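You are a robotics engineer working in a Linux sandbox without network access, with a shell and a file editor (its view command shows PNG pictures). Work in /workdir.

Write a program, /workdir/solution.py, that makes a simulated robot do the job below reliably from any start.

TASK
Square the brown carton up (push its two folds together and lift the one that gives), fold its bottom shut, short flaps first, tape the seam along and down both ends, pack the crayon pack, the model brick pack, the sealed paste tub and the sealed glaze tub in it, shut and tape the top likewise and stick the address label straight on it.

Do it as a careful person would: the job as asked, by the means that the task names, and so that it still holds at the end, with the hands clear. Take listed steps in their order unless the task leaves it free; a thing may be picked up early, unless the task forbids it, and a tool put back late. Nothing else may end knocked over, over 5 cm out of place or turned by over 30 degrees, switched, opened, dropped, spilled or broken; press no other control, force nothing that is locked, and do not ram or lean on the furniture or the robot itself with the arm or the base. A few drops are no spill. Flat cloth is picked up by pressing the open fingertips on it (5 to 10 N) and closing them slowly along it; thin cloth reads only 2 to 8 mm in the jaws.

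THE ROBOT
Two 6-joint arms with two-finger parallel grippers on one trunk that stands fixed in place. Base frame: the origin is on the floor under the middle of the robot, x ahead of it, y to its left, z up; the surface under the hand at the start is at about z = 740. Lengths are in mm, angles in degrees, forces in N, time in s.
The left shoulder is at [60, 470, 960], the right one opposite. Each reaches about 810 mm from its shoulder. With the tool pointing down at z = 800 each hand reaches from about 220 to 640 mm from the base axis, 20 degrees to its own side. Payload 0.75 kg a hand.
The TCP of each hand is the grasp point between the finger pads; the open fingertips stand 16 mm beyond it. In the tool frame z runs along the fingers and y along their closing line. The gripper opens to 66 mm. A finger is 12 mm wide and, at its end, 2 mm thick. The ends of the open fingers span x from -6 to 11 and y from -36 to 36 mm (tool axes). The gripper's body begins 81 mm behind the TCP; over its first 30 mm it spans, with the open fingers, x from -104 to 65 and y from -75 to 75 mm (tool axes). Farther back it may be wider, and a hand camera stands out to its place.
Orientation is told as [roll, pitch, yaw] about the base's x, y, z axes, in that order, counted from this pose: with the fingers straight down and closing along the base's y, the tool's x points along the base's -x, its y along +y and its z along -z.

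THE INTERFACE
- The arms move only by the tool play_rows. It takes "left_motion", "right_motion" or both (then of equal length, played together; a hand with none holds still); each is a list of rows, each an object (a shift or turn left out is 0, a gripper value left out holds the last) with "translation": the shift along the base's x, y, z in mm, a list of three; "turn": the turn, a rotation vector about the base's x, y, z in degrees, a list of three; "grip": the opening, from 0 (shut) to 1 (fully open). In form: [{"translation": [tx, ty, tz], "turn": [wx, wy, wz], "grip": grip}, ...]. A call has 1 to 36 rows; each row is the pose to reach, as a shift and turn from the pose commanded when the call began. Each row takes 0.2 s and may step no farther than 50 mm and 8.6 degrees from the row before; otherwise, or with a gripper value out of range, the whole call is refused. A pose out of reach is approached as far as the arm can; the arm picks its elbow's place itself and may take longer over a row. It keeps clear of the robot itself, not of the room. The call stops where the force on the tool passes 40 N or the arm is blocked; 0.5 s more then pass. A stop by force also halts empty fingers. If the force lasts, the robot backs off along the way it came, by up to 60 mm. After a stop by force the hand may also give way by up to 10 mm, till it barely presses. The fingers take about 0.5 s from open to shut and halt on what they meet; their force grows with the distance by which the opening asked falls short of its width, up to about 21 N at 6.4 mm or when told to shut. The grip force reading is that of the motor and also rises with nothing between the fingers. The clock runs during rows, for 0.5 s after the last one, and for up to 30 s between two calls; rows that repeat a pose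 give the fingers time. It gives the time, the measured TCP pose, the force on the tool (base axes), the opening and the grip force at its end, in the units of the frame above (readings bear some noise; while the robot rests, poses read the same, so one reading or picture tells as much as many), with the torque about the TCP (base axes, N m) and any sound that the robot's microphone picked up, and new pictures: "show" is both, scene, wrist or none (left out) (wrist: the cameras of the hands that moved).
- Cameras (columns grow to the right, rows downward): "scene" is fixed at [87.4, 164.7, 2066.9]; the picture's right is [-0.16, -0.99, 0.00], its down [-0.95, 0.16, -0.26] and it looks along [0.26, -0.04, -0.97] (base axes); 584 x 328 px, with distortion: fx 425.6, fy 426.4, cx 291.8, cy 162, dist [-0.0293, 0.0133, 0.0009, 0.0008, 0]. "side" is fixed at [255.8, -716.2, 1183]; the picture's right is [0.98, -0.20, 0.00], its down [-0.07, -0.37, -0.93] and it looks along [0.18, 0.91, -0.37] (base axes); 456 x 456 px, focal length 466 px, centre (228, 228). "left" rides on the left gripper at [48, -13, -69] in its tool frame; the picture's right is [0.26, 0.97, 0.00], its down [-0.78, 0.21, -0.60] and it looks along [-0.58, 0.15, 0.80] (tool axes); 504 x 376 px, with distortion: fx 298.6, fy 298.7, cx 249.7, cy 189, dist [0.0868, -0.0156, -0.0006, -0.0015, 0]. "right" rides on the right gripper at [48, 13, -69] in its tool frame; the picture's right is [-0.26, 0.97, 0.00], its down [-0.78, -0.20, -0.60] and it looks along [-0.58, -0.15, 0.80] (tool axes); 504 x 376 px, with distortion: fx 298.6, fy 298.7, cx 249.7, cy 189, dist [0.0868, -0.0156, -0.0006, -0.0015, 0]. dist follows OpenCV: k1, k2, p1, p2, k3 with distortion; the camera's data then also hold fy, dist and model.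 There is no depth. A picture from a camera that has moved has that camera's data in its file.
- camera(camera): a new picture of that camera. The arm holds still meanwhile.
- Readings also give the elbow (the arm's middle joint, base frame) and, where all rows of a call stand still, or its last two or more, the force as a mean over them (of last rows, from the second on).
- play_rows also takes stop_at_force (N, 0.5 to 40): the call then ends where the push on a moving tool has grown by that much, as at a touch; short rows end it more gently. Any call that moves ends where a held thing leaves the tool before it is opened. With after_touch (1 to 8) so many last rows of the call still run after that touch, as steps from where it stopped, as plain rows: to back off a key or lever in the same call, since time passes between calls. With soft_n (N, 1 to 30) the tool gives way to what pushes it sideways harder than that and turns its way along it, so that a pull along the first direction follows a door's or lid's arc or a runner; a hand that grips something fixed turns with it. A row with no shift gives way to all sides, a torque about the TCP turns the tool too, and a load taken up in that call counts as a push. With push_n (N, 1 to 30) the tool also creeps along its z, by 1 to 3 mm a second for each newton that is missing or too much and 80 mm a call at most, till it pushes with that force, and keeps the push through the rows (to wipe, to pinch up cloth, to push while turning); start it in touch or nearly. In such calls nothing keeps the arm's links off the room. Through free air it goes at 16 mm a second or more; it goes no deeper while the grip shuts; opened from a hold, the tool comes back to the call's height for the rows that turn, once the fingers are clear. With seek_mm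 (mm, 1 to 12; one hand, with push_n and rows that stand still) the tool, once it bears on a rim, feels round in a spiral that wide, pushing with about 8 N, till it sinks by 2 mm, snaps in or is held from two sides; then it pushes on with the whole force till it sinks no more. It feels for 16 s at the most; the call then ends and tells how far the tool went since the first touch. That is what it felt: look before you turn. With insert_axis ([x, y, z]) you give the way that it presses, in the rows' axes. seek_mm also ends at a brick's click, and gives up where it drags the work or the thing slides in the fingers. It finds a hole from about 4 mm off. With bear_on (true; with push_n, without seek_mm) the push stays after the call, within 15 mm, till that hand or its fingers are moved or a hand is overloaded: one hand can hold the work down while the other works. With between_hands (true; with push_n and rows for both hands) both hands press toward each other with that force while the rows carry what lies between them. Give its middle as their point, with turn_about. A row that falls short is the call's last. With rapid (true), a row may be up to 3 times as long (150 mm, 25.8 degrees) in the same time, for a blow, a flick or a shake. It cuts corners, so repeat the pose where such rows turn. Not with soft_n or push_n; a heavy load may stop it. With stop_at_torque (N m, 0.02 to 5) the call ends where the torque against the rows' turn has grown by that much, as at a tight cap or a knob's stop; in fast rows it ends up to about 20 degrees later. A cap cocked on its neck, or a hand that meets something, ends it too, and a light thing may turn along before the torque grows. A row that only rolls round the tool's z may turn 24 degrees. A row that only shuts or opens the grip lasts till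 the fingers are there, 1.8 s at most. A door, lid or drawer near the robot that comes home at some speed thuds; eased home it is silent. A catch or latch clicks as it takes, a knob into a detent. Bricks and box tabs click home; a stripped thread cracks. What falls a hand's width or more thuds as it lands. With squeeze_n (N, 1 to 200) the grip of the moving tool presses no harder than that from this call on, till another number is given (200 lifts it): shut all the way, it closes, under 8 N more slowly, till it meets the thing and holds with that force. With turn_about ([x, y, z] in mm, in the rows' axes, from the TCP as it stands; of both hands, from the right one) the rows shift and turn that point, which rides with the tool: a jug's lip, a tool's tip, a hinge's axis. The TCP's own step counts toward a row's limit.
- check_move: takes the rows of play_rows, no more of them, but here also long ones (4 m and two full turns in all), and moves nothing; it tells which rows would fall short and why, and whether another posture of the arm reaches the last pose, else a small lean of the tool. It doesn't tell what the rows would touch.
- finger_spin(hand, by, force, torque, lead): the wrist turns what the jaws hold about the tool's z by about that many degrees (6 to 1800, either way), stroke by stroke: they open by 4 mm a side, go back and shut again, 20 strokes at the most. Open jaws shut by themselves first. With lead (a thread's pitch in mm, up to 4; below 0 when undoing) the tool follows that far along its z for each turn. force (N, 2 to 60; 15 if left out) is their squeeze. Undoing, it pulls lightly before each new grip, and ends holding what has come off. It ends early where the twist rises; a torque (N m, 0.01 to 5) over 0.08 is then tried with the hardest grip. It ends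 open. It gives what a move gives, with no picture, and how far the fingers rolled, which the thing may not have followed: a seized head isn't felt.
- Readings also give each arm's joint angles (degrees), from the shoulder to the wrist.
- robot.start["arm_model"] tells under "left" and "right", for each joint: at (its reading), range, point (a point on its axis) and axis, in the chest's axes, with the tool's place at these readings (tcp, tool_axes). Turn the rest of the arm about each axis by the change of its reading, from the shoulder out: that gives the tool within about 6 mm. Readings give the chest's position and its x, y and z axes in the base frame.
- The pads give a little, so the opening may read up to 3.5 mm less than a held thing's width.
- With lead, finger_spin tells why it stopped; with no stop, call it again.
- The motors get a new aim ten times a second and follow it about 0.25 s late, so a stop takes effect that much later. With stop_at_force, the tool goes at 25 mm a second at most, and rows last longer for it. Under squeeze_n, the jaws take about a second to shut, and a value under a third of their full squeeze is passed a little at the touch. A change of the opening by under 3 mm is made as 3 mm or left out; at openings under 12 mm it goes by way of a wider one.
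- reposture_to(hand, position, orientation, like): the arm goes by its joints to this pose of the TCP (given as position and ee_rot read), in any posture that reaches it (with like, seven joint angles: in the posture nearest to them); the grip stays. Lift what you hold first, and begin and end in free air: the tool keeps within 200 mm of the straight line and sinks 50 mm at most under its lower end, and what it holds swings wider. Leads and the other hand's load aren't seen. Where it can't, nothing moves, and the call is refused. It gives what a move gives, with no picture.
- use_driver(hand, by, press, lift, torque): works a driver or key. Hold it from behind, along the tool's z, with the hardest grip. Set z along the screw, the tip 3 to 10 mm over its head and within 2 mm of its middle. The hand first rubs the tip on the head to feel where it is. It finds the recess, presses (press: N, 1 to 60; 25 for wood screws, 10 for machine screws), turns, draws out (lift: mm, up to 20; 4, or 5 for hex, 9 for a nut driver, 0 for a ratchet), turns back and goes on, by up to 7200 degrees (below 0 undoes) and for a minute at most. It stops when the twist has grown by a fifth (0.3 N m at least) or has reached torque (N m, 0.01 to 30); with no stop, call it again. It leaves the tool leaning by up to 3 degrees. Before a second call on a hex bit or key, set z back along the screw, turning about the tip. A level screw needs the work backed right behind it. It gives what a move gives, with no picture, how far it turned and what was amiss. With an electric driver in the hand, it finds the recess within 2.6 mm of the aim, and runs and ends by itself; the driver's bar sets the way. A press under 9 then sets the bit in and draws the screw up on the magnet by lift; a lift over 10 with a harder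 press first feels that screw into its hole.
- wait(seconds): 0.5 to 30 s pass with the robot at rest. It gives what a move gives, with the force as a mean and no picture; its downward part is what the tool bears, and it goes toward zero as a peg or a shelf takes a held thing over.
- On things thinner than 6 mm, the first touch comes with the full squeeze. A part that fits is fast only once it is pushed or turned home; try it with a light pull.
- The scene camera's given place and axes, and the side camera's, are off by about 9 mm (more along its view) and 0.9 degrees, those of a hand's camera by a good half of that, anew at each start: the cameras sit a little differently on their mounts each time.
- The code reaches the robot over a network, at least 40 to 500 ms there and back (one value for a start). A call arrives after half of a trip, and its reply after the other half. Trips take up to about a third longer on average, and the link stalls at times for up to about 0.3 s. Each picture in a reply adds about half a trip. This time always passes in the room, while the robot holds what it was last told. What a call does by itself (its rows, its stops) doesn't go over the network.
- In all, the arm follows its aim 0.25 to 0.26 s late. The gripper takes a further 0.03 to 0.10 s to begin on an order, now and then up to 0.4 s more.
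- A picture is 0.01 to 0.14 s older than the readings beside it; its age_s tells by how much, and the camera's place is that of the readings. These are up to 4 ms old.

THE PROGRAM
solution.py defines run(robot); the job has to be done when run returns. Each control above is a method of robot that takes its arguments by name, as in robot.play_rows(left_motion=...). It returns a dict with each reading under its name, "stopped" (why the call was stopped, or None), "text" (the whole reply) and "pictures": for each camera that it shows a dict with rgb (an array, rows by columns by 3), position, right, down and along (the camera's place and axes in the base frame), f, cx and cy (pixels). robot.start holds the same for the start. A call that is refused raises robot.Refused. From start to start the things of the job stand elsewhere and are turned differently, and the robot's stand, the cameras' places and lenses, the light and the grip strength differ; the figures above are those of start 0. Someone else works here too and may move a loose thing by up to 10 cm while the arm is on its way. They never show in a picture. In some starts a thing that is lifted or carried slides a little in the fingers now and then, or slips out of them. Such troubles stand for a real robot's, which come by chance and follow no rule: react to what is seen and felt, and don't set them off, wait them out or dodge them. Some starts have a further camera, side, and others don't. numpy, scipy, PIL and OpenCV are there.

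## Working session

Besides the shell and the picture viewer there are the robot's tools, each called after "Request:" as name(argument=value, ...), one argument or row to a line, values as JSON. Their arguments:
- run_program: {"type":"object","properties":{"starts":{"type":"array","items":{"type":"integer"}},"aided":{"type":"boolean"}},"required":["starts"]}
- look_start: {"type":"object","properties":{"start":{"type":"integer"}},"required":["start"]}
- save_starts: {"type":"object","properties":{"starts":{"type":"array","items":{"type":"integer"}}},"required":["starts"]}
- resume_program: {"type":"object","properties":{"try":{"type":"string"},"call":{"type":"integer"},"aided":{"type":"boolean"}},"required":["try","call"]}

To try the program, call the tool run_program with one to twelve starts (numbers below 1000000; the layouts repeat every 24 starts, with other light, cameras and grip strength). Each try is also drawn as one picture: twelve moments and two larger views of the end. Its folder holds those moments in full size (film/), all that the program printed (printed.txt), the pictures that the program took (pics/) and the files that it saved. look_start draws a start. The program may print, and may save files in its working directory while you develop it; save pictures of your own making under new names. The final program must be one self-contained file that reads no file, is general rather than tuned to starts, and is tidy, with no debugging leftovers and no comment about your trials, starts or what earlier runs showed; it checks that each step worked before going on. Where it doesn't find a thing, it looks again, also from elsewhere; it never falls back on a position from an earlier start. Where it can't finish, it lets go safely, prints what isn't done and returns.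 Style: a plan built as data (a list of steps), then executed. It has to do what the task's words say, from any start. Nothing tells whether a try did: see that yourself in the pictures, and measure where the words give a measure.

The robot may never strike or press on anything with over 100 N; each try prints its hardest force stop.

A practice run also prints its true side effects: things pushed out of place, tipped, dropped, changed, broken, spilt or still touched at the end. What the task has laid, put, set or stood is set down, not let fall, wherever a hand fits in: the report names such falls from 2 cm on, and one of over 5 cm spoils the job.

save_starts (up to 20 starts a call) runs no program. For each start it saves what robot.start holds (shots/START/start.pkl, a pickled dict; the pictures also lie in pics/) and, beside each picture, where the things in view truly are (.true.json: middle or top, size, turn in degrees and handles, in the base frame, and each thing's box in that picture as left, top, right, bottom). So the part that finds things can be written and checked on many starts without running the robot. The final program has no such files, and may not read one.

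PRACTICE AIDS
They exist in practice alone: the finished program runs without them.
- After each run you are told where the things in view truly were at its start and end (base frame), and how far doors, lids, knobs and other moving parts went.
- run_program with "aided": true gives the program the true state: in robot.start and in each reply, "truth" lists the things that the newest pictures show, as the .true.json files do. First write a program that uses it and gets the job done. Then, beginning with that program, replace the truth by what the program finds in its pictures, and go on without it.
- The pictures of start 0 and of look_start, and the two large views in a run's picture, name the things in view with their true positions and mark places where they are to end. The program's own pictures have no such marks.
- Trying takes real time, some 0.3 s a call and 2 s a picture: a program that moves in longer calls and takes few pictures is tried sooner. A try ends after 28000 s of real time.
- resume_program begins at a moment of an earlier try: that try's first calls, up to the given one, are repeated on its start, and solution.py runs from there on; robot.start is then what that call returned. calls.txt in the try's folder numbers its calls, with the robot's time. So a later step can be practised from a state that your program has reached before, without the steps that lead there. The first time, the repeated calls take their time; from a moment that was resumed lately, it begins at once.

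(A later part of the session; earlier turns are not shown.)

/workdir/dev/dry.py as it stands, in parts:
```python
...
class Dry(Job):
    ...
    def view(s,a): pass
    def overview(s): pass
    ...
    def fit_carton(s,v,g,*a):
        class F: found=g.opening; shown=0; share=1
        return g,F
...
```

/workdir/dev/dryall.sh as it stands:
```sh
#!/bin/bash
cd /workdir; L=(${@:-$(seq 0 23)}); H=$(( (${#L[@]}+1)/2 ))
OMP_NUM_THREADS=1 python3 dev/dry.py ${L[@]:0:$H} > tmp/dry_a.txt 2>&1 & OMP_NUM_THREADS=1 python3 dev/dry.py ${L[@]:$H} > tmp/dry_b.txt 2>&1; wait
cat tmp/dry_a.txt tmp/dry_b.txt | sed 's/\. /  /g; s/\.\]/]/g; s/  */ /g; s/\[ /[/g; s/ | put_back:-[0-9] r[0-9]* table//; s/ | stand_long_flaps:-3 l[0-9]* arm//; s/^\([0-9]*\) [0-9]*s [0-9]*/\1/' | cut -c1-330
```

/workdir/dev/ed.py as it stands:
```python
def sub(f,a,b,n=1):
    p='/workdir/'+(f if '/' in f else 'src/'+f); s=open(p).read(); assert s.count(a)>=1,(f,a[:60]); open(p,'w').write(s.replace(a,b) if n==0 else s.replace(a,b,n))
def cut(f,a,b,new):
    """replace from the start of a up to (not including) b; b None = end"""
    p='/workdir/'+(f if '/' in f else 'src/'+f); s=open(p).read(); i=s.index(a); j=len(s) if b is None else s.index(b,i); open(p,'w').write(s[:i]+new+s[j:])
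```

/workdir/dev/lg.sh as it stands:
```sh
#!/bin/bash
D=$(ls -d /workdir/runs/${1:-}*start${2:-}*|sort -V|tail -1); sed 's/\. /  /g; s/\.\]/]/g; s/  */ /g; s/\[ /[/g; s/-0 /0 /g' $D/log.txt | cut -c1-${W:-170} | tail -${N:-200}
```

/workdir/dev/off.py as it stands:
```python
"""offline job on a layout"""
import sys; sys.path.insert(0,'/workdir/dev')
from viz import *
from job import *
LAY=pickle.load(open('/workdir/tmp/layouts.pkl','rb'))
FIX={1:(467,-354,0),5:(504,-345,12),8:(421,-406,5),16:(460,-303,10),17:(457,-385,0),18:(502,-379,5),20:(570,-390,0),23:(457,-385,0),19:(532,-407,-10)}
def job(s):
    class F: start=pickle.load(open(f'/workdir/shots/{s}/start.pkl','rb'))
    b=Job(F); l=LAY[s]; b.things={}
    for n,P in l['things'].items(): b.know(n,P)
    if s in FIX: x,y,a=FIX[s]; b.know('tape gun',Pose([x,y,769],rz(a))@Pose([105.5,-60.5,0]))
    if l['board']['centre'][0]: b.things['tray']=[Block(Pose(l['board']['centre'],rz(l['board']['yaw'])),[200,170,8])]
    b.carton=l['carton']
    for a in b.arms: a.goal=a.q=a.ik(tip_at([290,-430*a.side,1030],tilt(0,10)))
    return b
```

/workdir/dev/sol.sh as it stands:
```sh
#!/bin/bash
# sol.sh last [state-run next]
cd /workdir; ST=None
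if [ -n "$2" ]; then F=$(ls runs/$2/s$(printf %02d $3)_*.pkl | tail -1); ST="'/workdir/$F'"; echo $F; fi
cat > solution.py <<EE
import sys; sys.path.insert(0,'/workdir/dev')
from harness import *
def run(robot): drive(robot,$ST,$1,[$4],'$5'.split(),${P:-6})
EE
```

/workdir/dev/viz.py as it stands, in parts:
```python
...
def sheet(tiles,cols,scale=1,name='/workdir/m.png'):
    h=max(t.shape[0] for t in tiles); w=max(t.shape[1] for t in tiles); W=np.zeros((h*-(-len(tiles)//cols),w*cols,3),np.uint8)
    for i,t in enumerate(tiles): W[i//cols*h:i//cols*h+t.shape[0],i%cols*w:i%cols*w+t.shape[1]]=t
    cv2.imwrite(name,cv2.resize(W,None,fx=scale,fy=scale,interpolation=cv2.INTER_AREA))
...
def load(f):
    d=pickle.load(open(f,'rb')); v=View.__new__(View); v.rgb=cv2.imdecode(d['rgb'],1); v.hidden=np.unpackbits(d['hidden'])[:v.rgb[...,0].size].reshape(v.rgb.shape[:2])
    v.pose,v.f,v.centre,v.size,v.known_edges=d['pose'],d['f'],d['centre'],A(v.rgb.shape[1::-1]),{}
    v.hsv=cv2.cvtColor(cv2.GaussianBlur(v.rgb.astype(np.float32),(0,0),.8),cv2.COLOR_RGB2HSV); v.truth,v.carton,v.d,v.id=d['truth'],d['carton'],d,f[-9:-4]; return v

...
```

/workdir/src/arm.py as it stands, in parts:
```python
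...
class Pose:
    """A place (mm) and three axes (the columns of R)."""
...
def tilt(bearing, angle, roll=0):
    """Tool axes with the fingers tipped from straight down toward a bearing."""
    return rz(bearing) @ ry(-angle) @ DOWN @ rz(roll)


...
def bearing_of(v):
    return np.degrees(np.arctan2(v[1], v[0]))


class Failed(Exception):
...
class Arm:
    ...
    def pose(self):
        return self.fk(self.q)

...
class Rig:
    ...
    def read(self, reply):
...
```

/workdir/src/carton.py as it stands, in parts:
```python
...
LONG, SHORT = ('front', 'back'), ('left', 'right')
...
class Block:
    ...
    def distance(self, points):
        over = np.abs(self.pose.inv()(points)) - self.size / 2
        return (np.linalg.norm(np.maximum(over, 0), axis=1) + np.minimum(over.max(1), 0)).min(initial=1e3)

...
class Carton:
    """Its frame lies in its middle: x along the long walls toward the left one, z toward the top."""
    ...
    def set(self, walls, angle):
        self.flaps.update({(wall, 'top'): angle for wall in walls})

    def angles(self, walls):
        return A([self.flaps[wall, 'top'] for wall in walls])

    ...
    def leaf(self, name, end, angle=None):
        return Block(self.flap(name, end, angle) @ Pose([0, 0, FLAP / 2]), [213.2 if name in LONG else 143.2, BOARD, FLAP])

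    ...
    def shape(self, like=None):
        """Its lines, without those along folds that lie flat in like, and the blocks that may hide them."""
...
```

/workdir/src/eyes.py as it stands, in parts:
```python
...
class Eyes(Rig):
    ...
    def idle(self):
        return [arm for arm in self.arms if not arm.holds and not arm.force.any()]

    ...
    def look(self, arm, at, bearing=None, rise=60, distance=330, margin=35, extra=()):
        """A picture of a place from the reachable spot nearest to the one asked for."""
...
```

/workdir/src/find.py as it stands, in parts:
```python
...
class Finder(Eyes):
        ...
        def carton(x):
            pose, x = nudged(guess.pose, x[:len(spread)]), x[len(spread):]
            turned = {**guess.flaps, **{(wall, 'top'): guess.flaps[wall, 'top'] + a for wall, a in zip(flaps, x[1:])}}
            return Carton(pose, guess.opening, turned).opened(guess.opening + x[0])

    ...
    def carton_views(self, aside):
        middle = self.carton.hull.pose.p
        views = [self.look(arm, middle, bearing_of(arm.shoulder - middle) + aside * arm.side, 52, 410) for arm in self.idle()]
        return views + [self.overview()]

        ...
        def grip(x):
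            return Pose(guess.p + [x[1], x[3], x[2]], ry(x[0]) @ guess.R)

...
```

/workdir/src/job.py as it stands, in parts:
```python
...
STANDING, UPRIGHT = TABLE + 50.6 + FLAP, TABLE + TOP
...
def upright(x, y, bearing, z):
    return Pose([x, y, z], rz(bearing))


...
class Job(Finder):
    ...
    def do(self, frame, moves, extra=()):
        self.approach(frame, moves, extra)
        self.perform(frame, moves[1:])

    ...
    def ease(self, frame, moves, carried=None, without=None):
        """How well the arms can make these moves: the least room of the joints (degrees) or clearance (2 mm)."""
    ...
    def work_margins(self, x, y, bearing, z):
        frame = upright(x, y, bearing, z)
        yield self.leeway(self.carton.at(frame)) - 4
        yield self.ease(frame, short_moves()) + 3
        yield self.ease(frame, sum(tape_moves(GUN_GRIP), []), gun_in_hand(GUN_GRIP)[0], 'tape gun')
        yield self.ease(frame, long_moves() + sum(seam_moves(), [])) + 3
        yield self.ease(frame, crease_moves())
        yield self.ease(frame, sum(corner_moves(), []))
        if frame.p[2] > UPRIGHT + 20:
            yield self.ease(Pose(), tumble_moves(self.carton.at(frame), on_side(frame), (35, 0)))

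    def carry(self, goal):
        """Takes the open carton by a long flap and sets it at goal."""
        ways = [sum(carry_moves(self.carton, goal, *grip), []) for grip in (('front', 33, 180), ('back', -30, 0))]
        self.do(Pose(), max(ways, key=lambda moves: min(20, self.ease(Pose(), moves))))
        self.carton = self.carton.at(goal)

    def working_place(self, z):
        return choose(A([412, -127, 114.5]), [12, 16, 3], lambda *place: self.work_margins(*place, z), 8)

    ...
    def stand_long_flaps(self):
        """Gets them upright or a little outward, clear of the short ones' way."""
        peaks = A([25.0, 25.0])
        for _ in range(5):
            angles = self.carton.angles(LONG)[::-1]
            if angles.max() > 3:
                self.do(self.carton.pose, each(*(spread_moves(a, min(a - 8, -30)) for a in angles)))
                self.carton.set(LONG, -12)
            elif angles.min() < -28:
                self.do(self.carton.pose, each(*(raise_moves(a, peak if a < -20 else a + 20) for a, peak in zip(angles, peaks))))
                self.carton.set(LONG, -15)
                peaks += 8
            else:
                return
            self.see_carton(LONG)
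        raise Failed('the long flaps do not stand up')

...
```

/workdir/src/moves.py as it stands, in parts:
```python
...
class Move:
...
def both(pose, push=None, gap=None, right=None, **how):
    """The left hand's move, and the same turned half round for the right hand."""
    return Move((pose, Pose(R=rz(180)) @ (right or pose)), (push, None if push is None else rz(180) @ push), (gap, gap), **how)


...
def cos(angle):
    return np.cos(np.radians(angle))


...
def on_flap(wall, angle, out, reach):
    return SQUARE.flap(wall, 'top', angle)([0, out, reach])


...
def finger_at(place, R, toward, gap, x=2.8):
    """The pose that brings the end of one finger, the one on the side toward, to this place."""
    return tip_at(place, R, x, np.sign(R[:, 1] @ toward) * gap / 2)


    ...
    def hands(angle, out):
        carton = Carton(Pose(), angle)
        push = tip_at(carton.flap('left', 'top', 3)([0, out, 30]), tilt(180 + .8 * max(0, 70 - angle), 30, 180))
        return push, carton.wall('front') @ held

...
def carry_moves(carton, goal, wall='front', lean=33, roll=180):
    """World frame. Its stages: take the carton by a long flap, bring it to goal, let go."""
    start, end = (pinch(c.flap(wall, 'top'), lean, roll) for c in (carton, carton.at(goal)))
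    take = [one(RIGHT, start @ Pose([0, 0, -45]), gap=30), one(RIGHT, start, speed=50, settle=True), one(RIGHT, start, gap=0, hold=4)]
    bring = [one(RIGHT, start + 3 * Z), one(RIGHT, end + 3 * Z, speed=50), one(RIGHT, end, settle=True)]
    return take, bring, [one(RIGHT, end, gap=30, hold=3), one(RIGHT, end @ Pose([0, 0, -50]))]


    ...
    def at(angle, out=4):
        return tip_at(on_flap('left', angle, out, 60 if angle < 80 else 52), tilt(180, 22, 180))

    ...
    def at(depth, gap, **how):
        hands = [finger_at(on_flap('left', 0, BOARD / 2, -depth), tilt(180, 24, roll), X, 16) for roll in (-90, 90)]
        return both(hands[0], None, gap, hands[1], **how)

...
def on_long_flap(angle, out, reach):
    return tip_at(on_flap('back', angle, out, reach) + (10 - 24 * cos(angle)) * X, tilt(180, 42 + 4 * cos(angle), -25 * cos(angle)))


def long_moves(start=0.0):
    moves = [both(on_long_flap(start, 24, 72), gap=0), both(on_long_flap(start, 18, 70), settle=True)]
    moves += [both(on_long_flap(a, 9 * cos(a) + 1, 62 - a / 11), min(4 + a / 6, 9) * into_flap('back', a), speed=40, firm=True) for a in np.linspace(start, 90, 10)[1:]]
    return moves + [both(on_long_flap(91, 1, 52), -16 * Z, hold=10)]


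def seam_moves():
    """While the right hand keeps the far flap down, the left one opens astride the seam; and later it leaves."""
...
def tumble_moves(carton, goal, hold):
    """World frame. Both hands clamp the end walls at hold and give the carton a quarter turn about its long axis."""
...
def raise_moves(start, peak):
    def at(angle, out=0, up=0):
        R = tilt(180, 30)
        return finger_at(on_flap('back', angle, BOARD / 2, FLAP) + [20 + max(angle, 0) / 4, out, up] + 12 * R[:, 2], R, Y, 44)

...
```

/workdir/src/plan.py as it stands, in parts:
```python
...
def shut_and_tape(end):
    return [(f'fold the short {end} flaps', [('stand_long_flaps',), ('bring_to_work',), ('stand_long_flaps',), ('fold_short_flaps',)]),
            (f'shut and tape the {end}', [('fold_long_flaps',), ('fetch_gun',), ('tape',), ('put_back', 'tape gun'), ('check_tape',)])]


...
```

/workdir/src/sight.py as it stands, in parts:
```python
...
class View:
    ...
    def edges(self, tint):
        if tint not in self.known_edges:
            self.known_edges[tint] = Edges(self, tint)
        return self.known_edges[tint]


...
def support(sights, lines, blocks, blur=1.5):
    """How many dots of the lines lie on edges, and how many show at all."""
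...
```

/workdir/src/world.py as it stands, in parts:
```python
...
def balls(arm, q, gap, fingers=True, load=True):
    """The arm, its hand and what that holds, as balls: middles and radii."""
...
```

```bash
cd /workdir; cat > tmp/t1.py <<'E'
import sys; sys.path.insert(0,'/workdir/dev')
from off import *
import moves
b=job(22); R,L=b.R,b.L
def apart(ms,F):
    cur={}; g=[0,0]; out=[]
    for m in ms:
        for k,a in enumerate(b.arms):
            if m.gaps[k] is not None: g[k]=m.gaps[k]
            if m.poses[k]: cur[k]=a.ik(F@m.poses[k])
        (p,r),(q,s)=[balls(a,cur[k],g[k]) for k,a in enumerate(b.arms)]
        out.append(round((np.linalg.norm(p[:,None]-q,axis=2)-r[:,None]-s).min()))
    return out
F=upright(415,-127,113,UPRIGHT)
print(apart(long_moves()+seam_moves()[0],F)); print(apart(raise_moves(-66,33),F))
from viz import load
import glob
for st,ids in (('101',('0465r','0466s')),('125',('0454r','0455s'))):
    vs=[load(glob.glob(f'runs/094_start{st}/v{i}.pkl')[0]) for i in ids]; d=pickle.load(open(f'runs/094_start{st}/v{ids[0]}.pkl','rb')); c=d['carton']
    c,f=b.fit_carton(vs,c,(6,6,3),2); print(f.share,f.found,f.shown)
    for a in (0,30,50,70,82,90):
        t=c.at(c.pose); t.set(['back'],a); print(a,[A(support([(v.edges('card'),True)],*t.shape(),2)).round() for v in vs],end=' ')
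    print()
sheet([np.ascontiguousarray(v.rgb[:,:,::-1]) for v in vs],2,.9)
E
python3 tmp/t1.py; grep -n "def support" -A14 src/sight.py
```

```text
[83, 72, 39, 24, 13, 6, 3, 4, 7, 14, 24, 27, 57, 48, 42, 35, 24, 24, 24, 72]
146:def support(sights, lines, blocks, blur=1.5):
147-    """How many dots of the lines lie on edges, and how many show at all."""
148-    found = shown = 0
149-    for edges, chosen in sights:
150-        number, share, normals = dots_on(edges.view, lines, blocks, chosen=chosen)
151-        found += closeness(edges.misses(edges.view.project(spots(lines, number, share)), normals)[1], blur).sum()
152-        shown += len(number)
153-    return found, shown
154-
155-
156-class Fit:
157-    """Finds the x, expected within spread of 0, at which the lines of shape(x) lie on the pictures' edges.
158-
159-    Each sight pairs a picture's edges with a choice of the lines that belong on them."""
160-Traceback (most recent call last):
  File "/workdir/tmp/t1.py", line 15, in <module>
    print(apart(long_moves()+seam_moves()[0],F)); print(apart(raise_moves(-66,33),F))
                                                        ~~~~~^^^^^^^^^^^^^^^^^^^^^^^
  File "/workdir/tmp/t1.py", line 10, in apart
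    if m.poses[k]: cur[k]=a.ik(F@m.poses[k])
                          ~~~~^^^^^^^^^^^^^^
  File "/workdir/src/arm.py", line 166, in ik
    return self.solve(self.base(self.error).inv() @ pose, near + self.error[:6]) - self.error[:6]
           ~~~~~~~~~~^^^^^^^^^^^^^^^^^^^^^^^^^^^^^^^^^^^^^^^^^^^^^^^^^^^^^^^^^^^
  File "/workdir/src/arm.py", line 144, in solve
    raise Unreachable(self.name)
arm.Unreachable: right
```

View /workdir/m.png

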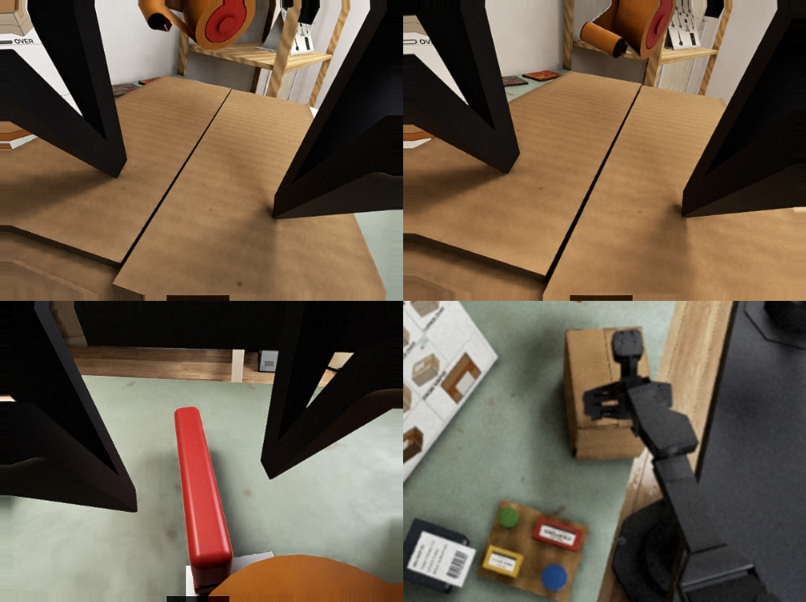

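```bash
cd /workdir; cat > tmp/e.py <<'E'
import sys; sys.path.insert(0,'/workdir/dev')
from ed import *
sub('moves.py',"(10 - 24 * cos(angle)) * X, tilt(180, 42 + 4 * cos(angle), -25 * cos(angle)))","(12 - 26 * cos(angle) ** 2) * X, tilt(180, 42 + 4 * cos(angle), -25 * cos(angle) ** 3))")
sub('moves.py',"R = tilt(180, 30)\n        return finger_at(on_flap('back', angle, BOARD / 2, FLAP)","R = tilt(180, 36)\n        return finger_at(on_flap('back', angle, BOARD / 2, FLAP)")
E
python3 tmp/e.py; python3 - <<'E'
s=open('/workdir/tmp/t1.py').read()
s=s.replace("print(apart(raise_moves(-66,33),F))","""print(apart(raise_moves(-66,33),upright(365,-2,95,UPRIGHT)))
c=Carton(F)
for a in range(0,91,10):
    p,r=balls(L,L.ik(F@on_long_flap(a,9*cos(a)+1,62-a/11)),0,False); print(a,round(min(c.leaf('back','top',a).distance(k[None])-j for k,j in zip(p,r))),end='; ')
print()""")
open('/workdir/tmp/t1.py','w').write(s)
E
python3 tmp/t1.py
```

```text
[83, 72, 41, 30, 26, 25, 27, 29, 30, 29, 27, 29, 57, 50, 43, 36, 25, 25, 25, 74]
[179, 179, 166, 152, 129, 102, 74, 49, 24, 7, 60, 60]
0 12; 10 13; 20 13; 30 13; 40 13; 50 14; 60 16; 70 19; 80 21; 90 23; 
0.5543743242078019 299.9165093964208 541
0 [array([196., 298.]), array([ 66., 113.])] 30 [array([170., 343.]), array([ 73., 139.])] 50 [array([172., 343.]), array([ 79., 146.])] 70 [array([176., 353.]), array([ 92., 137.])] 82 [array([181., 356.]), array([ 90., 138.])] 90 [array([247., 403.]), array([ 90., 138.])] 
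0.40657199683154926 216.2963023143842 532
0 [array([149., 288.]), array([ 71., 119.])] 30 [array([140., 330.]), array([ 86., 146.])] 50 [array([139., 331.]), array([ 90., 143.])] 70 [array([144., 340.]), array([ 93., 141.])] 82 [array([146., 345.]), array([ 88., 140.])] 90 [array([150., 391.]), array([ 89., 141.])] 
```

```bash
cd /workdir; cat > tmp/t3.py <<'E'
import sys; sys.path.insert(0,'/workdir/dev')
from off import *
from viz import load
import glob
b=job(22)
for st,ids in (('101',('0370r','0371s','0392l')),('125',('0362r','0363s','0382l')),('106',('0432r','0433s','0454l')),('106',('0529r','0530s','0552l'))):
    fs=[glob.glob(f'runs/094_start{st}/v{i}.pkl') for i in ids]
    if not all(fs): print(st,sorted(f[-9:-4] for f in glob.glob(f'runs/094_start{st}/v0[45][23]*')));continue
    vs=[load(f[0]) for f in fs]; d=pickle.load(open(fs[0][0],'rb')); c0=d['carton']
    for use in (vs[:2],vs):
        c,f=b.fit_carton(use,c0,(6,6,3),2,LONG,5); out=[round(f.share,2),round(f.found),c.angles(LONG).round()]
        for w in LONG:
            sc=[]
            for a in (0,30,50,70,90,c.flaps[w,'top']):
                t=c.at(c.pose); t.set([w],a); fo,sh=support([(v.edges('card'),True) for v in use],*t.shape(),2); sc.append(round(fo-.35*sh))
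            out.append(sc)
        print(st,len(use),*out,(c.pose.p-c0.pose.p).round())
E
python3 tmp/t3.py; sed -n 60,145p src/sight.py
```

```text
101 2 0.51 255 [86. 91.] [42, 71, 81, 90, 103, 105] [83, 80, 90, 107, 105, 105] [6. 2. 0.]
101 3 0.59 489 [91. 91.] [52, 57, 78, 112, 229, 241] [123, 79, 94, 98, 215, 241] [5. 3. 0.]
125 2 0.44 214 [86. 91.] [16, 41, 51, 58, 70, 70] [69, 66, 71, 79, 70, 70] [4. 4. 0.]
125 3 0.57 457 [90. 91.] [26, 21, 52, 85, 211, 218] [110, 61, 128, 99, 213, 218] [4. 4. 0.]
106 ['0421s', '0423s', '0425s', '0427s', '0431r', '0432s', '0435r', '0438r', '0520s', '0522s', '0524s', '0528r', '0529s', '0532r', '0535r']
106 ['0421s', '0423s', '0425s', '0427s', '0431r', '0432s', '0435r', '0438r', '0520s', '0522s', '0524s', '0528r', '0529s', '0532r', '0535r']

    def tinted(self, tint):
        shades = (self.hsv[..., 0] + 30) % 360 - 30, self.hsv[..., 1], self.hsv[..., 2]
        return np.all([(low <= s) & (s <= high + 1e-3) for s, (low, high) in zip(shades, TINTS[tint])], 0)

    def edges(self, tint):
        if tint not in self.known_edges:
            self.known_edges[tint] = Edges(self, tint)
        return self.known_edges[tint]


class Edges:
    """The points where a tint ends, with a table of the nearest one for each pixel and direction."""

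    def __init__(self, view, tint):
        self.view = view
        signal = cv2.GaussianBlur(view.rgb.astype(np.float32) @ A(TINTS[tint][3], np.float32), (0, 0), 1)
        gx, gy = (cv2.Scharr(signal, -1, *d) / -32 for d in ((1, 0), (0, 1)))
        power, slope = np.hypot(gx, gy), np.arctan2(gy, gx)
        u, v = np.meshgrid(*(np.arange(n, dtype=np.float32) for n in view.size))
        back, ahead = (cv2.remap(power, u + k * np.cos(slope), v + k * np.sin(slope), cv2.INTER_LINEAR) for k in (-1, 1))
        floor = np.maximum(max(1.4, 3.2 * np.median(power)), .25 * cv2.dilate(power, np.ones((7, 7))))
        near_tint = cv2.dilate(view.tinted(tint).astype(np.uint8), np.ones((7, 7))) > 0
        keep = (power > back) & (power >= ahead) & (power > floor) & near_tint & (view.hidden == 0)
        _, chains, sizes, _ = cv2.connectedComponentsWithStats(keep.astype(np.uint8))
        keep &= sizes[chains, 4] >= 7
        keep[0, 0] = True
        shift = np.clip(.5 * (back - ahead)[keep] / np.minimum((back + ahead - 2 * power)[keep], -1e-6), -.7, .7)
        self.points = np.column_stack([u[keep] + shift * np.cos(slope[keep]), v[keep] + shift * np.sin(slope[keep])])
        self.points[0] = -1000
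        self.nearest = np.zeros((SLOPES, *keep.shape), np.int32)
        for k in range(SLOPES):
            chosen = np.abs(wrap(np.degrees(slope[keep]) - k * 360 / SLOPES)) < 25
            chosen[0] = True
            free = np.ones(keep.shape, np.uint8)
            free[keep] = ~chosen
            labels = cv2.distanceTransformWithLabels(free, cv2.DIST_L2, 5, labelType=cv2.DIST_LABEL_PIXEL)[1]
            self.nearest[k] = np.flatnonzero(chosen)[labels - 1]

    def misses(self, pixels, normals):
        """For points of a line: how far the nearest like edge lies across it, and how far in all."""
        k = np.rint(np.arctan2(normals[..., 1], normals[..., 0]) / 2 / np.pi * SLOPES).astype(int) % SLOPES
        at = np.clip(np.rint(pixels), 0, self.view.size - 1).astype(int)
        off = self.points[self.nearest[k, at[..., 1], at[..., 0]]] - pixels
        across = (off * normals).sum(-1)
        along = np.abs(off[..., 0] * normals[..., 1] - off[..., 1] * normals[..., 0])
        return across, np.hypot(across, np.maximum(along - 1.5, 0))


def unscreened(eye, points, blocks):
    """Which points no block hides from the eye."""
    if not blocks:
        return np.ones(len(points), bool)
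    middles, turns = A([b.pose.p for b in blocks]), A([b.pose.R for b in blocks])
    halves = A([b.size / 2 - .25 for b in blocks])[:, None]
    start, way = (eye - middles[:, None]) @ turns, (points - eye) @ turns + 1e-9
    first, second = (-halves - start) / way, (halves - start) / way
    enter, leave = np.minimum(first, second).max(2), np.maximum(first, second).min(2)
    return ~((enter < leave) & (enter < 1) & (leave > 0)).any(0)


def dots_on(view, lines, blocks, spacing=4, chosen=True):
    """Dots along those parts of the lines that show: line numbers, shares of the line, and the way outward in the picture."""
    ends = view.project(lines)
    run = ends[:, 1] - ends[:, 0]
    length = np.linalg.norm(run, axis=1)
    normal = np.cross(lines[:, 1] - lines[:, 0], lines[:, 2] - lines[:, 0])
    facing = (normal * (view.pose.p - lines[:, 0])).sum(1) > 0
    counts = np.where(chosen & facing & (view.depth(lines) > 20).all(1) & (length > 1), np.minimum(length / spacing + np.arange(len(lines)) * .618 % 1, 150), 0).astype(int)
    number = np.repeat(np.arange(len(lines)), counts)
    share = (np.arange(len(number)) - np.repeat(np.cumsum(counts) - counts, counts) + .5) / counts[number]
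    points = spots(lines, number, share)
    keep = view.shows(points)
    keep[keep] = unscreened(view.pose.p, points[keep], blocks)
    number = number[keep]
    return number, share[keep], run[number, ::-1] * [-1, 1] / length[number, None]


def spots(lines, number, share):
    return lines[..., number, 0, :] * (1 - share[:, None]) + lines[..., number, 1, :] * share[:, None]


def closeness(distance, blur):
    return np.exp(-.5 * np.minimum(distance / blur, 8) ** 2)
```

```bash
cd /workdir; cat > tmp/e.py <<'E'
import sys; sys.path.insert(0,'/workdir/dev')
from ed import *
sub('moves.py',"both(on_long_flap(start, 24, 72), gap=0), both(on_long_flap(start, 18, 70), settle=True)","both(on_long_flap(start, 18, 74), gap=0), both(on_long_flap(start, 14, 68), settle=True)")
sub('find.py',"        views = [self.look(arm, middle, bearing_of(arm.shoulder - middle) + aside * arm.side, 52, 410) for arm in self.idle()]\n        return views + [self.overview()]",
"        views = [self.look(arm, middle, bearing_of(arm.shoulder - middle) + aside * arm.side, 52, 410) for arm in self.idle()]\n        return views + [self.view(arm) for arm in self.arms if arm.force.any() and not arm.holds] + [self.overview()]")
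sub('job.py',"long_moves() + sum(seam_moves(), [])","long_moves(-16 * (z < STANDING - 20)) + sum(seam_moves(), [])")
sub('job.py',"peaks = A([25.0, 25.0])","peaks = A([30.0, 30.0])")
sub('job.py',"elif angles.min() < -28:","elif angles.min() < -16:")
sub('job.py',"peak if a < -20 else a + 20","peak if a < -12 else a + 20")
sub('job.py',"self.carton.set(LONG, -15)","self.carton.set(LONG, -10)")
sub('job.py',"peaks += 8","peaks += 6")
sub('moves.py',"[20 + max(angle, 0) / 4, out, up]","[20 + max(angle, 0) / 2.5, out, up]")
cut('job.py','    def carry(self','    def working_place','''    def carry(self, goal):
        """Sets the carton at goal, by a long flap that stands up or else between both hands."""
        ways = [sum(carry_moves(self.carton, goal, *grip), []) for grip in (('front', 33, 180), ('back', -30, 0)) if abs(self.carton.angles(grip[:1])) < 25]
        self.do(Pose(), max(ways + [tumble_moves(self.carton, goal, (0, 30))], key=lambda moves: min(4, self.ease(Pose(), moves))))
        self.carton = self.carton.at(goal)

''')
sub('plan.py',"[('fold_long_flaps',), ('fetch_gun',)","[('bring_to_work',), ('fold_long_flaps',), ('fetch_gun',)")
E
python3 tmp/e.py; dev/dryall.sh 4 5 10 16 0 9
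```

```text
4 [489 -49 -1] 10 | [420 -54] 10 | [415 -127 113] 8 | [345 -6 96] 8 | [418 -129 112] 6
5 [478 -34 4] 1 | [482 -17 0] 7 | [487 -14 -1] 9 | [420 -54] 10 | [415 -127 113] 8 | [365 -2 95] 5 | [418 -129 112] 6 | peel_label:3 l488 bench
10 [492 -5 -2] 9 | [496 -1 -2] 9 | [420 -54] 10 | [415 -127 113] 8 | [350 -6 95] 3 | turn_over:3 l398 paste tub | [418 -129 112] 6
16 [486 34 1] 9 | [487 32 -0] 9 | [420 -54] 10 | [411 -118 113] 8 | [371 -3 95] 2 | turn_over:0 r398 tape gun | [414 -126 111] 4
0 [481 16 -2] 6 | [481 21 -1] 6 | [420 -54] 10 | [408 -124 113] 8 | [354 8 95] 6 | [421 -124 113] 6
9 [486 -9 7] 8 | [485 -9 5] 7 | [420 -54] 10 | [415 -127 113] 8 | [363 -8 97] 2 | [418 -129 112] 6
```

```bash
cd /workdir; cat > dev/sum.sh <<'E'
#!/bin/bash
# sum.sh run [pattern]: the noteworthy lines of each start
for D in $(ls -d /workdir/runs/$1*start*); do s=${D##*start}; echo "== $s"
W=${W:-170} N=9999 /workdir/dev/lg.sh $1 $s | awk '/^[0-9]+ [a-z_]+ /{k=$1} {print k":"$0}' | grep -vE "left the tool" | grep -E "FAILED|STOP|BAD|MOVED|REFUSED${2:+|$2}" | sed 's/: */:/; s/Failed(//; s/ err \[/ e[/'; done
E
chmod +x dev/sum.sh; P=3 dev/sol.sh 99 "" "" 10,12,26,28
```

```text
(no output)
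```

Request:
run_program(
  starts=[101,106,112],
  aided=true,
)

```text
start 101: the program ran to its end; ended at 2422 s after 1328 calls; force stops 0; side effects: none; picture: runs/096_start101/film.png
truly, at the start (base frame, mm): brown carton middle [346.0, -54.0, 742.0], turned -76.0 degrees; crayon pack middle [301.0, 293.0, 758.0], turned -91.0 degrees; brown carton inside top [303.0, -65.0, 818.0], turned -76.0 degrees; model brick pack middle [390.0, 202.0, 765.0], turned -91.0 degrees; sealed paste tub middle [391.0, 312.0, 768.0], turned -91.0 degrees; sealed glaze tub middle [299.0, 185.0, 767.0], turned -91.0 degrees; address label middle [498.0, 278.0, 815.0], turned -90.0 degrees; brown carton left bottom flap middle [255.0, -41.0, 748.0], turned to 0.0 degrees (shut 90.0, open 0.0); brown carton left wall middle [337.0, -20.0, 748.0], turned to 2.0 degrees (shut 90.0, open 0.0); brown carton front bottom flap middle [260.0, -76.0, 742.0], turned to 0.0 degrees (shut 90.0, open 0.0); brown carton left top flap middle [419.0, 1.0, 748.0], turned to 0.0 degrees (shut 90.0, open 0.0); brown carton front top flap middle [432.0, -32.0, 742.0], turned to 0.0 degrees (shut 90.0, open 0.0); order parts board middle [345.0, 252.0, 744.0], turned -91.0 degrees; brown carton back bottom flap middle [297.0, -221.0, 751.0], turned to 0.0 degrees (shut 90.0, open 0.0); brown carton back wall middle [383.0, -199.0, 751.0], turned to 178.0 degrees (shut 90.0, open 0.0); label feeder middle [524.0, 278.0, 777.0], turned -90.0 degrees
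truly, at the end (base frame, mm): brown carton middle [491.0, -91.0, 792.0], turned -67.0 degrees; crayon pack middle [396.0, -75.0, 757.0], turned 113.0 degrees; brown carton inside top [420.0, -122.0, 748.0], turned -67.0 degrees; model brick pack middle [459.0, -133.0, 763.0], turned 25.0 degrees; sealed paste tub middle [392.0, -159.0, 766.0], turned 126.0 degrees; sealed glaze tub middle [456.0, -83.0, 764.0], turned 95.0 degrees; address label middle [387.0, -141.0, 845.0], turned -157.0 degrees; brown carton right top flap middle [449.0, -193.0, 836.0], turned to 94.4 degrees (shut 90.0, open 0.0); red tape gun middle [479.0, -360.0, 769.0], turned 21.0 degrees; order parts board middle [345.0, 252.0, 744.0], turned -91.0 degrees; brown carton back top flap middle [387.0, -142.0, 843.0], turned to 90.1 degrees (shut 90.0, open 0.0); brown carton right wall middle [465.0, -227.0, 792.0], turned to 87.8 degrees (shut 90.0, open 0.0); brown carton back wall middle [352.0, -157.0, 792.0], turned to 92.2 degrees (shut 90.0, open 0.0); folded t-shirt middle [420.0, -663.0, 771.0], turned -89.0 degrees; label feeder middle [524.0, 278.0, 777.0], turned -91.0 degrees; folded t-shirt middle [428.0, -658.0, 750.0], turned -91.0 degrees
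truly, parts that move: brown carton left bottom flap turns from 90 (shut) to 0 (open) degrees: 0 at the start, 0 to 160.5 on the way, 89.7 at the end; brown carton left wall turns from 90 (shut) to 0 (open) degrees: 2 at the start, 2 to 135 on the way, 87.8 at the end; brown carton front bottom flap turns from 90 (shut) to 0 (open) degrees: 0 at the start, -1.9 to 90.5 on the way, 90 at the end; brown carton left top flap turns from 90 (shut) to 0 (open) degrees: 0 at the start, 0 to 157.3 on the way, 94.8 at the end; brown carton front top flap turns from 90 (shut) to 0 (open) degrees: 0 at the start, -117.4 to 90.5 on the way, 90.4 at the end; brown carton back bottom flap turns from 90 (shut) to 0 (open) degrees: 0 at the start, -2.2 to 90.4 on the way, 90 at the end; brown carton back wall turns from 90 (shut) to 0 (open) degrees: 178 at the start, 45 to 178 on the way, 92.2 at the end; brown carton right bottom flap turns from 90 (shut) to 0 (open) degrees: -0 at the start, -0 to 157.1 on the way, 89.7 at the end
fold_long_flaps: the long flaps do not stay down
The carton is packed, taped and labelled.

start 106: the program ran to its end; ended at 1503 s after 759 calls; force stops 0; side effects: carton back bottom is still touched; carton front bottom is still touched; tape gun is still touched; picture: runs/096_start106/film.png
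truly, at the start (base frame, mm): brown carton middle [499.0, -20.0, 742.0], turned -82.0 degrees; crayon pack middle [422.0, 173.0, 758.0], turned 0.0 degrees; brown carton inside top [454.0, -26.0, 818.0], turned -82.0 degrees; model brick pack middle [512.0, 263.0, 765.0], turned 0.0 degrees; sealed paste tub middle [402.0, 263.0, 768.0], turned 0.0 degrees; sealed glaze tub middle [530.0, 173.0, 767.0], turned 0.0 degrees; address label middle [624.0, 297.0, 815.0], turned -92.0 degrees; brown carton front bottom flap middle [411.0, -32.0, 742.0], turned to 0.0 degrees (shut 90.0, open 0.0); brown carton left bottom flap middle [410.0, 3.0, 748.0], turned to 0.0 degrees (shut 90.0, open 0.0); brown carton back bottom flap middle [431.0, -181.0, 751.0], turned to 0.0 degrees (shut 90.0, open 0.0); order parts board middle [462.0, 218.0, 744.0], turned 0.0 degrees; brown carton left wall middle [494.0, 15.0, 748.0], turned to 2.0 degrees (shut 90.0, open 0.0); brown carton right bottom flap middle [440.0, -215.0, 744.0], turned to -0.0 degrees (shut 90.0, open 0.0); brown carton back wall middle [519.0, -168.0, 751.0], turned to 178.0 degrees (shut 90.0, open 0.0); brown carton left top flap middle [578.0, 27.0, 748.0], turned to 0.0 degrees (shut 90.0, open 0.0); brown carton front top flap middle [587.0, -8.0, 742.0], turned to 0.0 degrees (shut 90.0, open 0.0)
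truly, at the end (base frame, mm): crayon pack middle [422.0, 174.0, 758.0], turned -1.0 degrees; brown carton inside top [407.0, -120.0, 911.0], turned -66.0 degrees; model brick pack middle [512.0, 263.0, 765.0], turned 0.0 degrees; sealed paste tub middle [402.0, 263.0, 768.0], turned 0.0 degrees; sealed glaze tub middle [530.0, 173.0, 767.0], turned 0.0 degrees; address label middle [624.0, 297.0, 815.0], turned -92.0 degrees; brown carton left bottom flap middle [377.0, -56.0, 911.0], turned to 93.7 degrees (shut 90.0, open 0.0); red tape gun middle [556.0, -405.0, 1017.0], turned 68.0 degrees; brown carton front bottom flap middle [372.0, -135.0, 917.0], turned to 90.1 degrees (shut 90.0, open 0.0); brown carton left wall middle [363.0, -21.0, 866.0], turned to 87.4 degrees (shut 90.0, open 0.0); brown carton back bottom flap middle [445.0, -110.0, 917.0], turned to 90.5 degrees (shut 90.0, open 0.0); brown carton back wall middle [480.0, -94.0, 866.0], turned to 92.6 degrees (shut 90.0, open 0.0); brown carton right bottom flap middle [440.0, -190.0, 909.0], turned to 96.9 degrees (shut 90.0, open 0.0); brown carton left top flap middle [363.0, -20.0, 781.0], turned to -0.1 degrees (shut 90.0, open 0.0); brown carton back top flap middle [480.0, -95.0, 778.0], turned to 0.9 degrees (shut 90.0, open 0.0); brown carton right wall middle [454.0, -225.0, 866.0], turned to 87.4 degrees (shut 90.0, open 0.0)
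truly, parts that move: brown carton front bottom flap turns from 90 (shut) to 0 (open) degrees: 0 at the start, -7.7 to 90.5 on the way, 90.1 at the end; brown carton left bottom flap turns from 90 (shut) to 0 (open) degrees: 0 at the start, 0 to 156.4 on the way, 93.7 at the end; brown carton back bottom flap turns from 90 (shut) to 0 (open) degrees: 0 at the start, -4.7 to 90.5 on the way, 90.5 at the end; brown carton left wall turns from 90 (shut) to 0 (open) degrees: 2 at the start, 2 to 135 on the way, 87.4 at the end; brown carton right bottom flap turns from 90 (shut) to 0 (open) degrees: -0 at the start, -0 to 161.8 on the way, 96.9 at the end; brown carton back wall turns from 90 (shut) to 0 (open) degrees: 178 at the start, 45 to 178 on the way, 92.6 at the end; brown carton left top flap turns from 90 (shut) to 0 (open) degrees: 0 at the start, -0.2 to 0 on the way, -0.1 at the end; brown carton front top flap turns from 90 (shut) to 0 (open) degrees: 0 at the start, -1.3 to 1.6 on the way, 0.6 at the end
tape: the gun does not show in the hand
tape: the gun does not show in the hand
tape: the gun does not show in the hand

start 112: the program ran to its end; ended at 2314 s after 1288 calls; force stops 6, the hardest at 40 N; side effects: none; picture: runs/096_start112/film.png
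truly, at the start (base frame, mm): brown carton middle [389.0, 39.0, 742.0], turned -68.0 degrees; crayon pack middle [297.0, 344.0, 758.0], turned -87.0 degrees; brown carton inside top [347.0, 23.0, 818.0], turned -68.0 degrees; model brick pack middle [391.0, 258.0, 765.0], turned -87.0 degrees; sealed paste tub middle [386.0, 368.0, 768.0], turned -87.0 degrees; sealed glaze tub middle [302.0, 236.0, 767.0], turned -87.0 degrees; address label middle [517.0, 331.0, 815.0], turned -108.0 degrees; brown carton left bottom flap middle [297.0, 41.0, 748.0], turned to 0.0 degrees (shut 90.0, open 0.0); brown carton front bottom flap middle [306.0, 7.0, 742.0], turned to 0.0 degrees (shut 90.0, open 0.0); brown carton left wall middle [376.0, 72.0, 748.0], turned to 2.0 degrees (shut 90.0, open 0.0); brown carton back bottom flap middle [361.0, -133.0, 751.0], turned to 0.0 degrees (shut 90.0, open 0.0); brown carton left top flap middle [455.0, 103.0, 748.0], turned to 0.0 degrees (shut 90.0, open 0.0); brown carton back wall middle [444.0, -100.0, 751.0], turned to 178.0 degrees (shut 90.0, open 0.0); brown carton front top flap middle [471.0, 72.0, 742.0], turned to 0.0 degrees (shut 90.0, open 0.0); brown carton right bottom flap middle [378.0, -164.0, 744.0], turned to -0.0 degrees (shut 90.0, open 0.0); brown carton back top flap middle [527.0, -67.0, 751.0], turned to 0.0 degrees (shut 90.0, open 0.0)
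truly, at the end (base frame, mm): brown carton middle [462.0, -89.0, 792.0], turned -73.0 degrees; crayon pack middle [368.0, -63.0, 757.0], turned 106.0 degrees; brown carton inside top [389.0, -111.0, 748.0], turned -73.0 degrees; model brick pack middle [426.0, -126.0, 763.0], turned 18.0 degrees; sealed paste tub middle [352.0, -145.0, 765.0], turned 123.0 degrees; sealed glaze tub middle [427.0, -77.0, 765.0], turned 107.0 degrees; address label middle [517.0, 331.0, 815.0], turned -108.0 degrees; brown carton left wall middle [357.0, -7.0, 792.0], turned to 87.7 degrees (shut 90.0, open 0.0); brown carton left top flap middle [370.0, -43.0, 840.0], turned to 88.3 degrees (shut 90.0, open 0.0); brown carton right wall middle [422.0, -221.0, 792.0], turned to 87.7 degrees (shut 90.0, open 0.0); brown carton right top flap middle [409.0, -185.0, 837.0], turned to 93.3 degrees (shut 90.0, open 0.0); red tape gun middle [410.0, -318.0, 769.0], turned 44.0 degrees; brown carton left bottom flap middle [370.0, -43.0, 745.0], turned to 89.7 degrees (shut 90.0, open 0.0); brown carton right bottom flap middle [409.0, -185.0, 745.0], turned to 89.7 degrees (shut 90.0, open 0.0); brown carton front top flap middle [439.0, -96.0, 873.0], turned to 39.2 degrees (shut 90.0, open 0.0); brown carton back top flap middle [341.0, -132.0, 871.0], turned to 42.2 degrees (shut 90.0, open 0.0)
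truly, parts that move: brown carton left bottom flap turns from 90 (shut) to 0 (open) degrees: 0 at the start, 0 to 155.8 on the way, 89.7 at the end; brown carton front bottom flap turns from 90 (shut) to 0 (open) degrees: 0 at the start, -7.8 to 90.4 on the way, 90 at the end; brown carton left wall turns from 90 (shut) to 0 (open) degrees: 2 at the start, 2 to 135 on the way, 87.7 at the end; brown carton back bottom flap turns from 90 (shut) to 0 (open) degrees: 0 at the start, -4.7 to 90.5 on the way, 90 at the end; brown carton left top flap turns from 90 (shut) to 0 (open) degrees: 0 at the start, -0.1 to 151.4 on the way, 88.3 at the end; brown carton back wall turns from 90 (shut) to 0 (open) degrees: 178 at the start, 45 to 178 on the way, 92.3 at the end; brown carton front top flap turns from 90 (shut) to 0 (open) degrees: 0 at the start, -116.8 to 90.4 on the way, 39.2 at the end; brown carton right bottom flap turns from 90 (shut) to 0 (open) degrees: -0 at the start, -0 to 162.8 on the way, 89.7 at the end
tape: the gun does not show in the hand
bring_to_work: stopped in row 3 (right hand): the force on the tool passed its limit at 40 N (the readings are from after the stop); the commanded pose is now the measured one
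fold_long_flaps: the long flaps do not stay down
```

```bash
cd /workdir; dev/sum.sh 096 "grip|tape \[|label|in carton"
```

```text
== 101
12:grip 390 pitch -1.6 [1.3 -1.8 0.3] share 0.54/42 e[-2.2 2.4 -0.2] [-3 2.4 0.3]
12:grip 395 pitch -1.9 [3.4 -3 -0.5] share 0.66/58 e[-4.7 3 -1 ] [-6 2.5 -0.7]
14:tape [np.float64(0.8), np.float64(0.68), np.float64(0.66), np.float64(0.67), np.float64(0.64), np.float64(0.65), np.float64(0.65), np.float64(0.69), np.float64(0.7), np.
17:in carton 660 [55 5 -36] [55 5 -35] 0
18:in carton 702 [-25 -30 -29] [-26 -31 -29] 6
19:in carton 745 [-21 41 -26] [-22 41 -26] 6
20:in carton 790 [24 -47 -27] [27 -47 -27] 8
26:FAILED @1006 'the long flaps do not stay down') fold_long_flaps:298
28:grip 1116 pitch 2.1 [0.7 -1 0.4] share 0.62/50 e[-1.3 2.4 0.3] [-1.6 1.3 -0.3]
28:grip 1121 pitch 1.9 [1.2 -1.4 0.2] share 0.70/62 e[-1.9 1.7 -0.5] [-2.1 1.9 -0.9]
30:tape [np.float64(0.55), np.float64(0.75), np.float64(0.73), np.float64(0.73), np.float64(0.72), np.float64(0.7), np.float64(0.71), np.float64(0.76), np.float64(0.65), np
31:31 peel_label @1241
31:find label 1247 [496 273 815] e[0.4 -0.8 0 0.3]
31:confirm label 1251 [494 274 815] e[-0.9 0.3 0 -0.8]
32:32 stick_label @1263
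33:33 check_label @1312
33:label [-0.5 37.8 52.3] 0.01 1.00
== 106
12:grip 365 pitch -8.7 [-6.4 -0.6 -0.4] share 0.15/12 e[-45.6 10.2 -10.9] [-67.8 -39.3 5.4]
12:FAILED @365 'the gun does not show in the hand') tape:335 measure_gun:327
12:grip 495 pitch -7.5 [-4.8 -0.2 0.9] share 0.15/11 e[-45.7 15.7 -8.8] [-66.6 -34 6.6]
12:FAILED @495 'the gun does not show in the hand') tape:335 measure_gun:327
12:grip 626 pitch -7.8 [6.9 0.4 0.4] share 0.14/10 e[-55.6 16.5 1.2] [-73.7 -29.2 14.7]
12:FAILED @626 'the gun does not show in the hand') tape:335 measure_gun:327
12:grip 758 pitch -10.2 [-5.3 -0.3 0.3] share 0.18/14 e[-47.8 11.8 -8.4] [-63.5 -27.3 2.9]
12:FAILED @758 'the gun does not show in the hand') tape:335 measure_gun:327
== 112
12:grip 437 pitch 1.4 [1 -0.6 0.5] share 0.59/49 e[-55.6 -19.2 0.1] [-56.2 -23.6 -0.2]
12:grip 442 pitch 1.0 [4.7 -2.5 0.1] share 0.60/53 e[-60.6 -18.8 -0.7] [-61.1 -23.2 -0.7]
14:tape [np.float64(0.73), np.float64(0.7), np.float64(0.69), np.float64(0.68), np.float64(0.67), np.float64(0.75), np.float64(0.81), np.float64(0.82), np.float64(0.86), np
17:in carton 706 [53 5 -36] [110 8 -35] 0
18:in carton 746 [-22 -31 -29] [31 -25 -29] 6
19:in carton 783 [-23 42 -26] [35 49 -26] 6
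20:in carton 826 [27 -45 -27] [83 -41 -27] 9
28:grip 1066 pitch 0.8 [2.3 0.1 -0.1] share 0.05/3 e[-54.8 -8.8 0.3] [-58.9 -34.9 3 ]
28:FAILED @1066 'the gun does not show in the hand') tape:335 measure_gun:327
25:STOP 1108 stopped in row 4 (right hand): the force on the tool passed its limit at 40 N (the readings are from after the stop); the commanded pose is now the me
25:STOP 1111 stopped in row 3 (right hand): the force on the tool passed its limit at 40 N (the readings are from after the stop); the commanded pose is now the me
25:STOP 1114 stopped in row 3 (right hand): the force on the tool passed its limit at 40 N (the readings are from after the stop); the commanded pose is now the me
25:STOP 1117 stopped in row 3 (right hand): the force on the tool passed its limit at 40 N (the readings are from after the stop); the commanded pose is now the me
25:STOP 1120 stopped in row 3 (right hand): the force on the tool passed its limit at 40 N (the readings are from after the stop); the commanded pose is now the me
25:FAILED @1122 Stopped('stopped in row 3 (right hand): the force on the tool passed its limit at 40 N (the readings are from after the stop); the commanded pose is now the 
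26:FAILED @1222 'the long flaps do not stay down') fold_long_flaps:298
25:carton 1262l [403 -130 792] 109 open 88 [89 94 45 42] share 0.39/277 BAD e[27.2 -61.1 4.9 -0.2 1.3 2.9] 0 [88 93 42 39]
25:STOP 1285 stopped in row 3 (right hand): the force on the tool passed its limit at 40 N (the readings are from after the stop); the commanded pose is now the me
25:FAILED @1287 Stopped('stopped in row 3 (right hand): the force on the tool passed its limit at 40 N (the readings are from after the stop); the commanded pose is now the 
```

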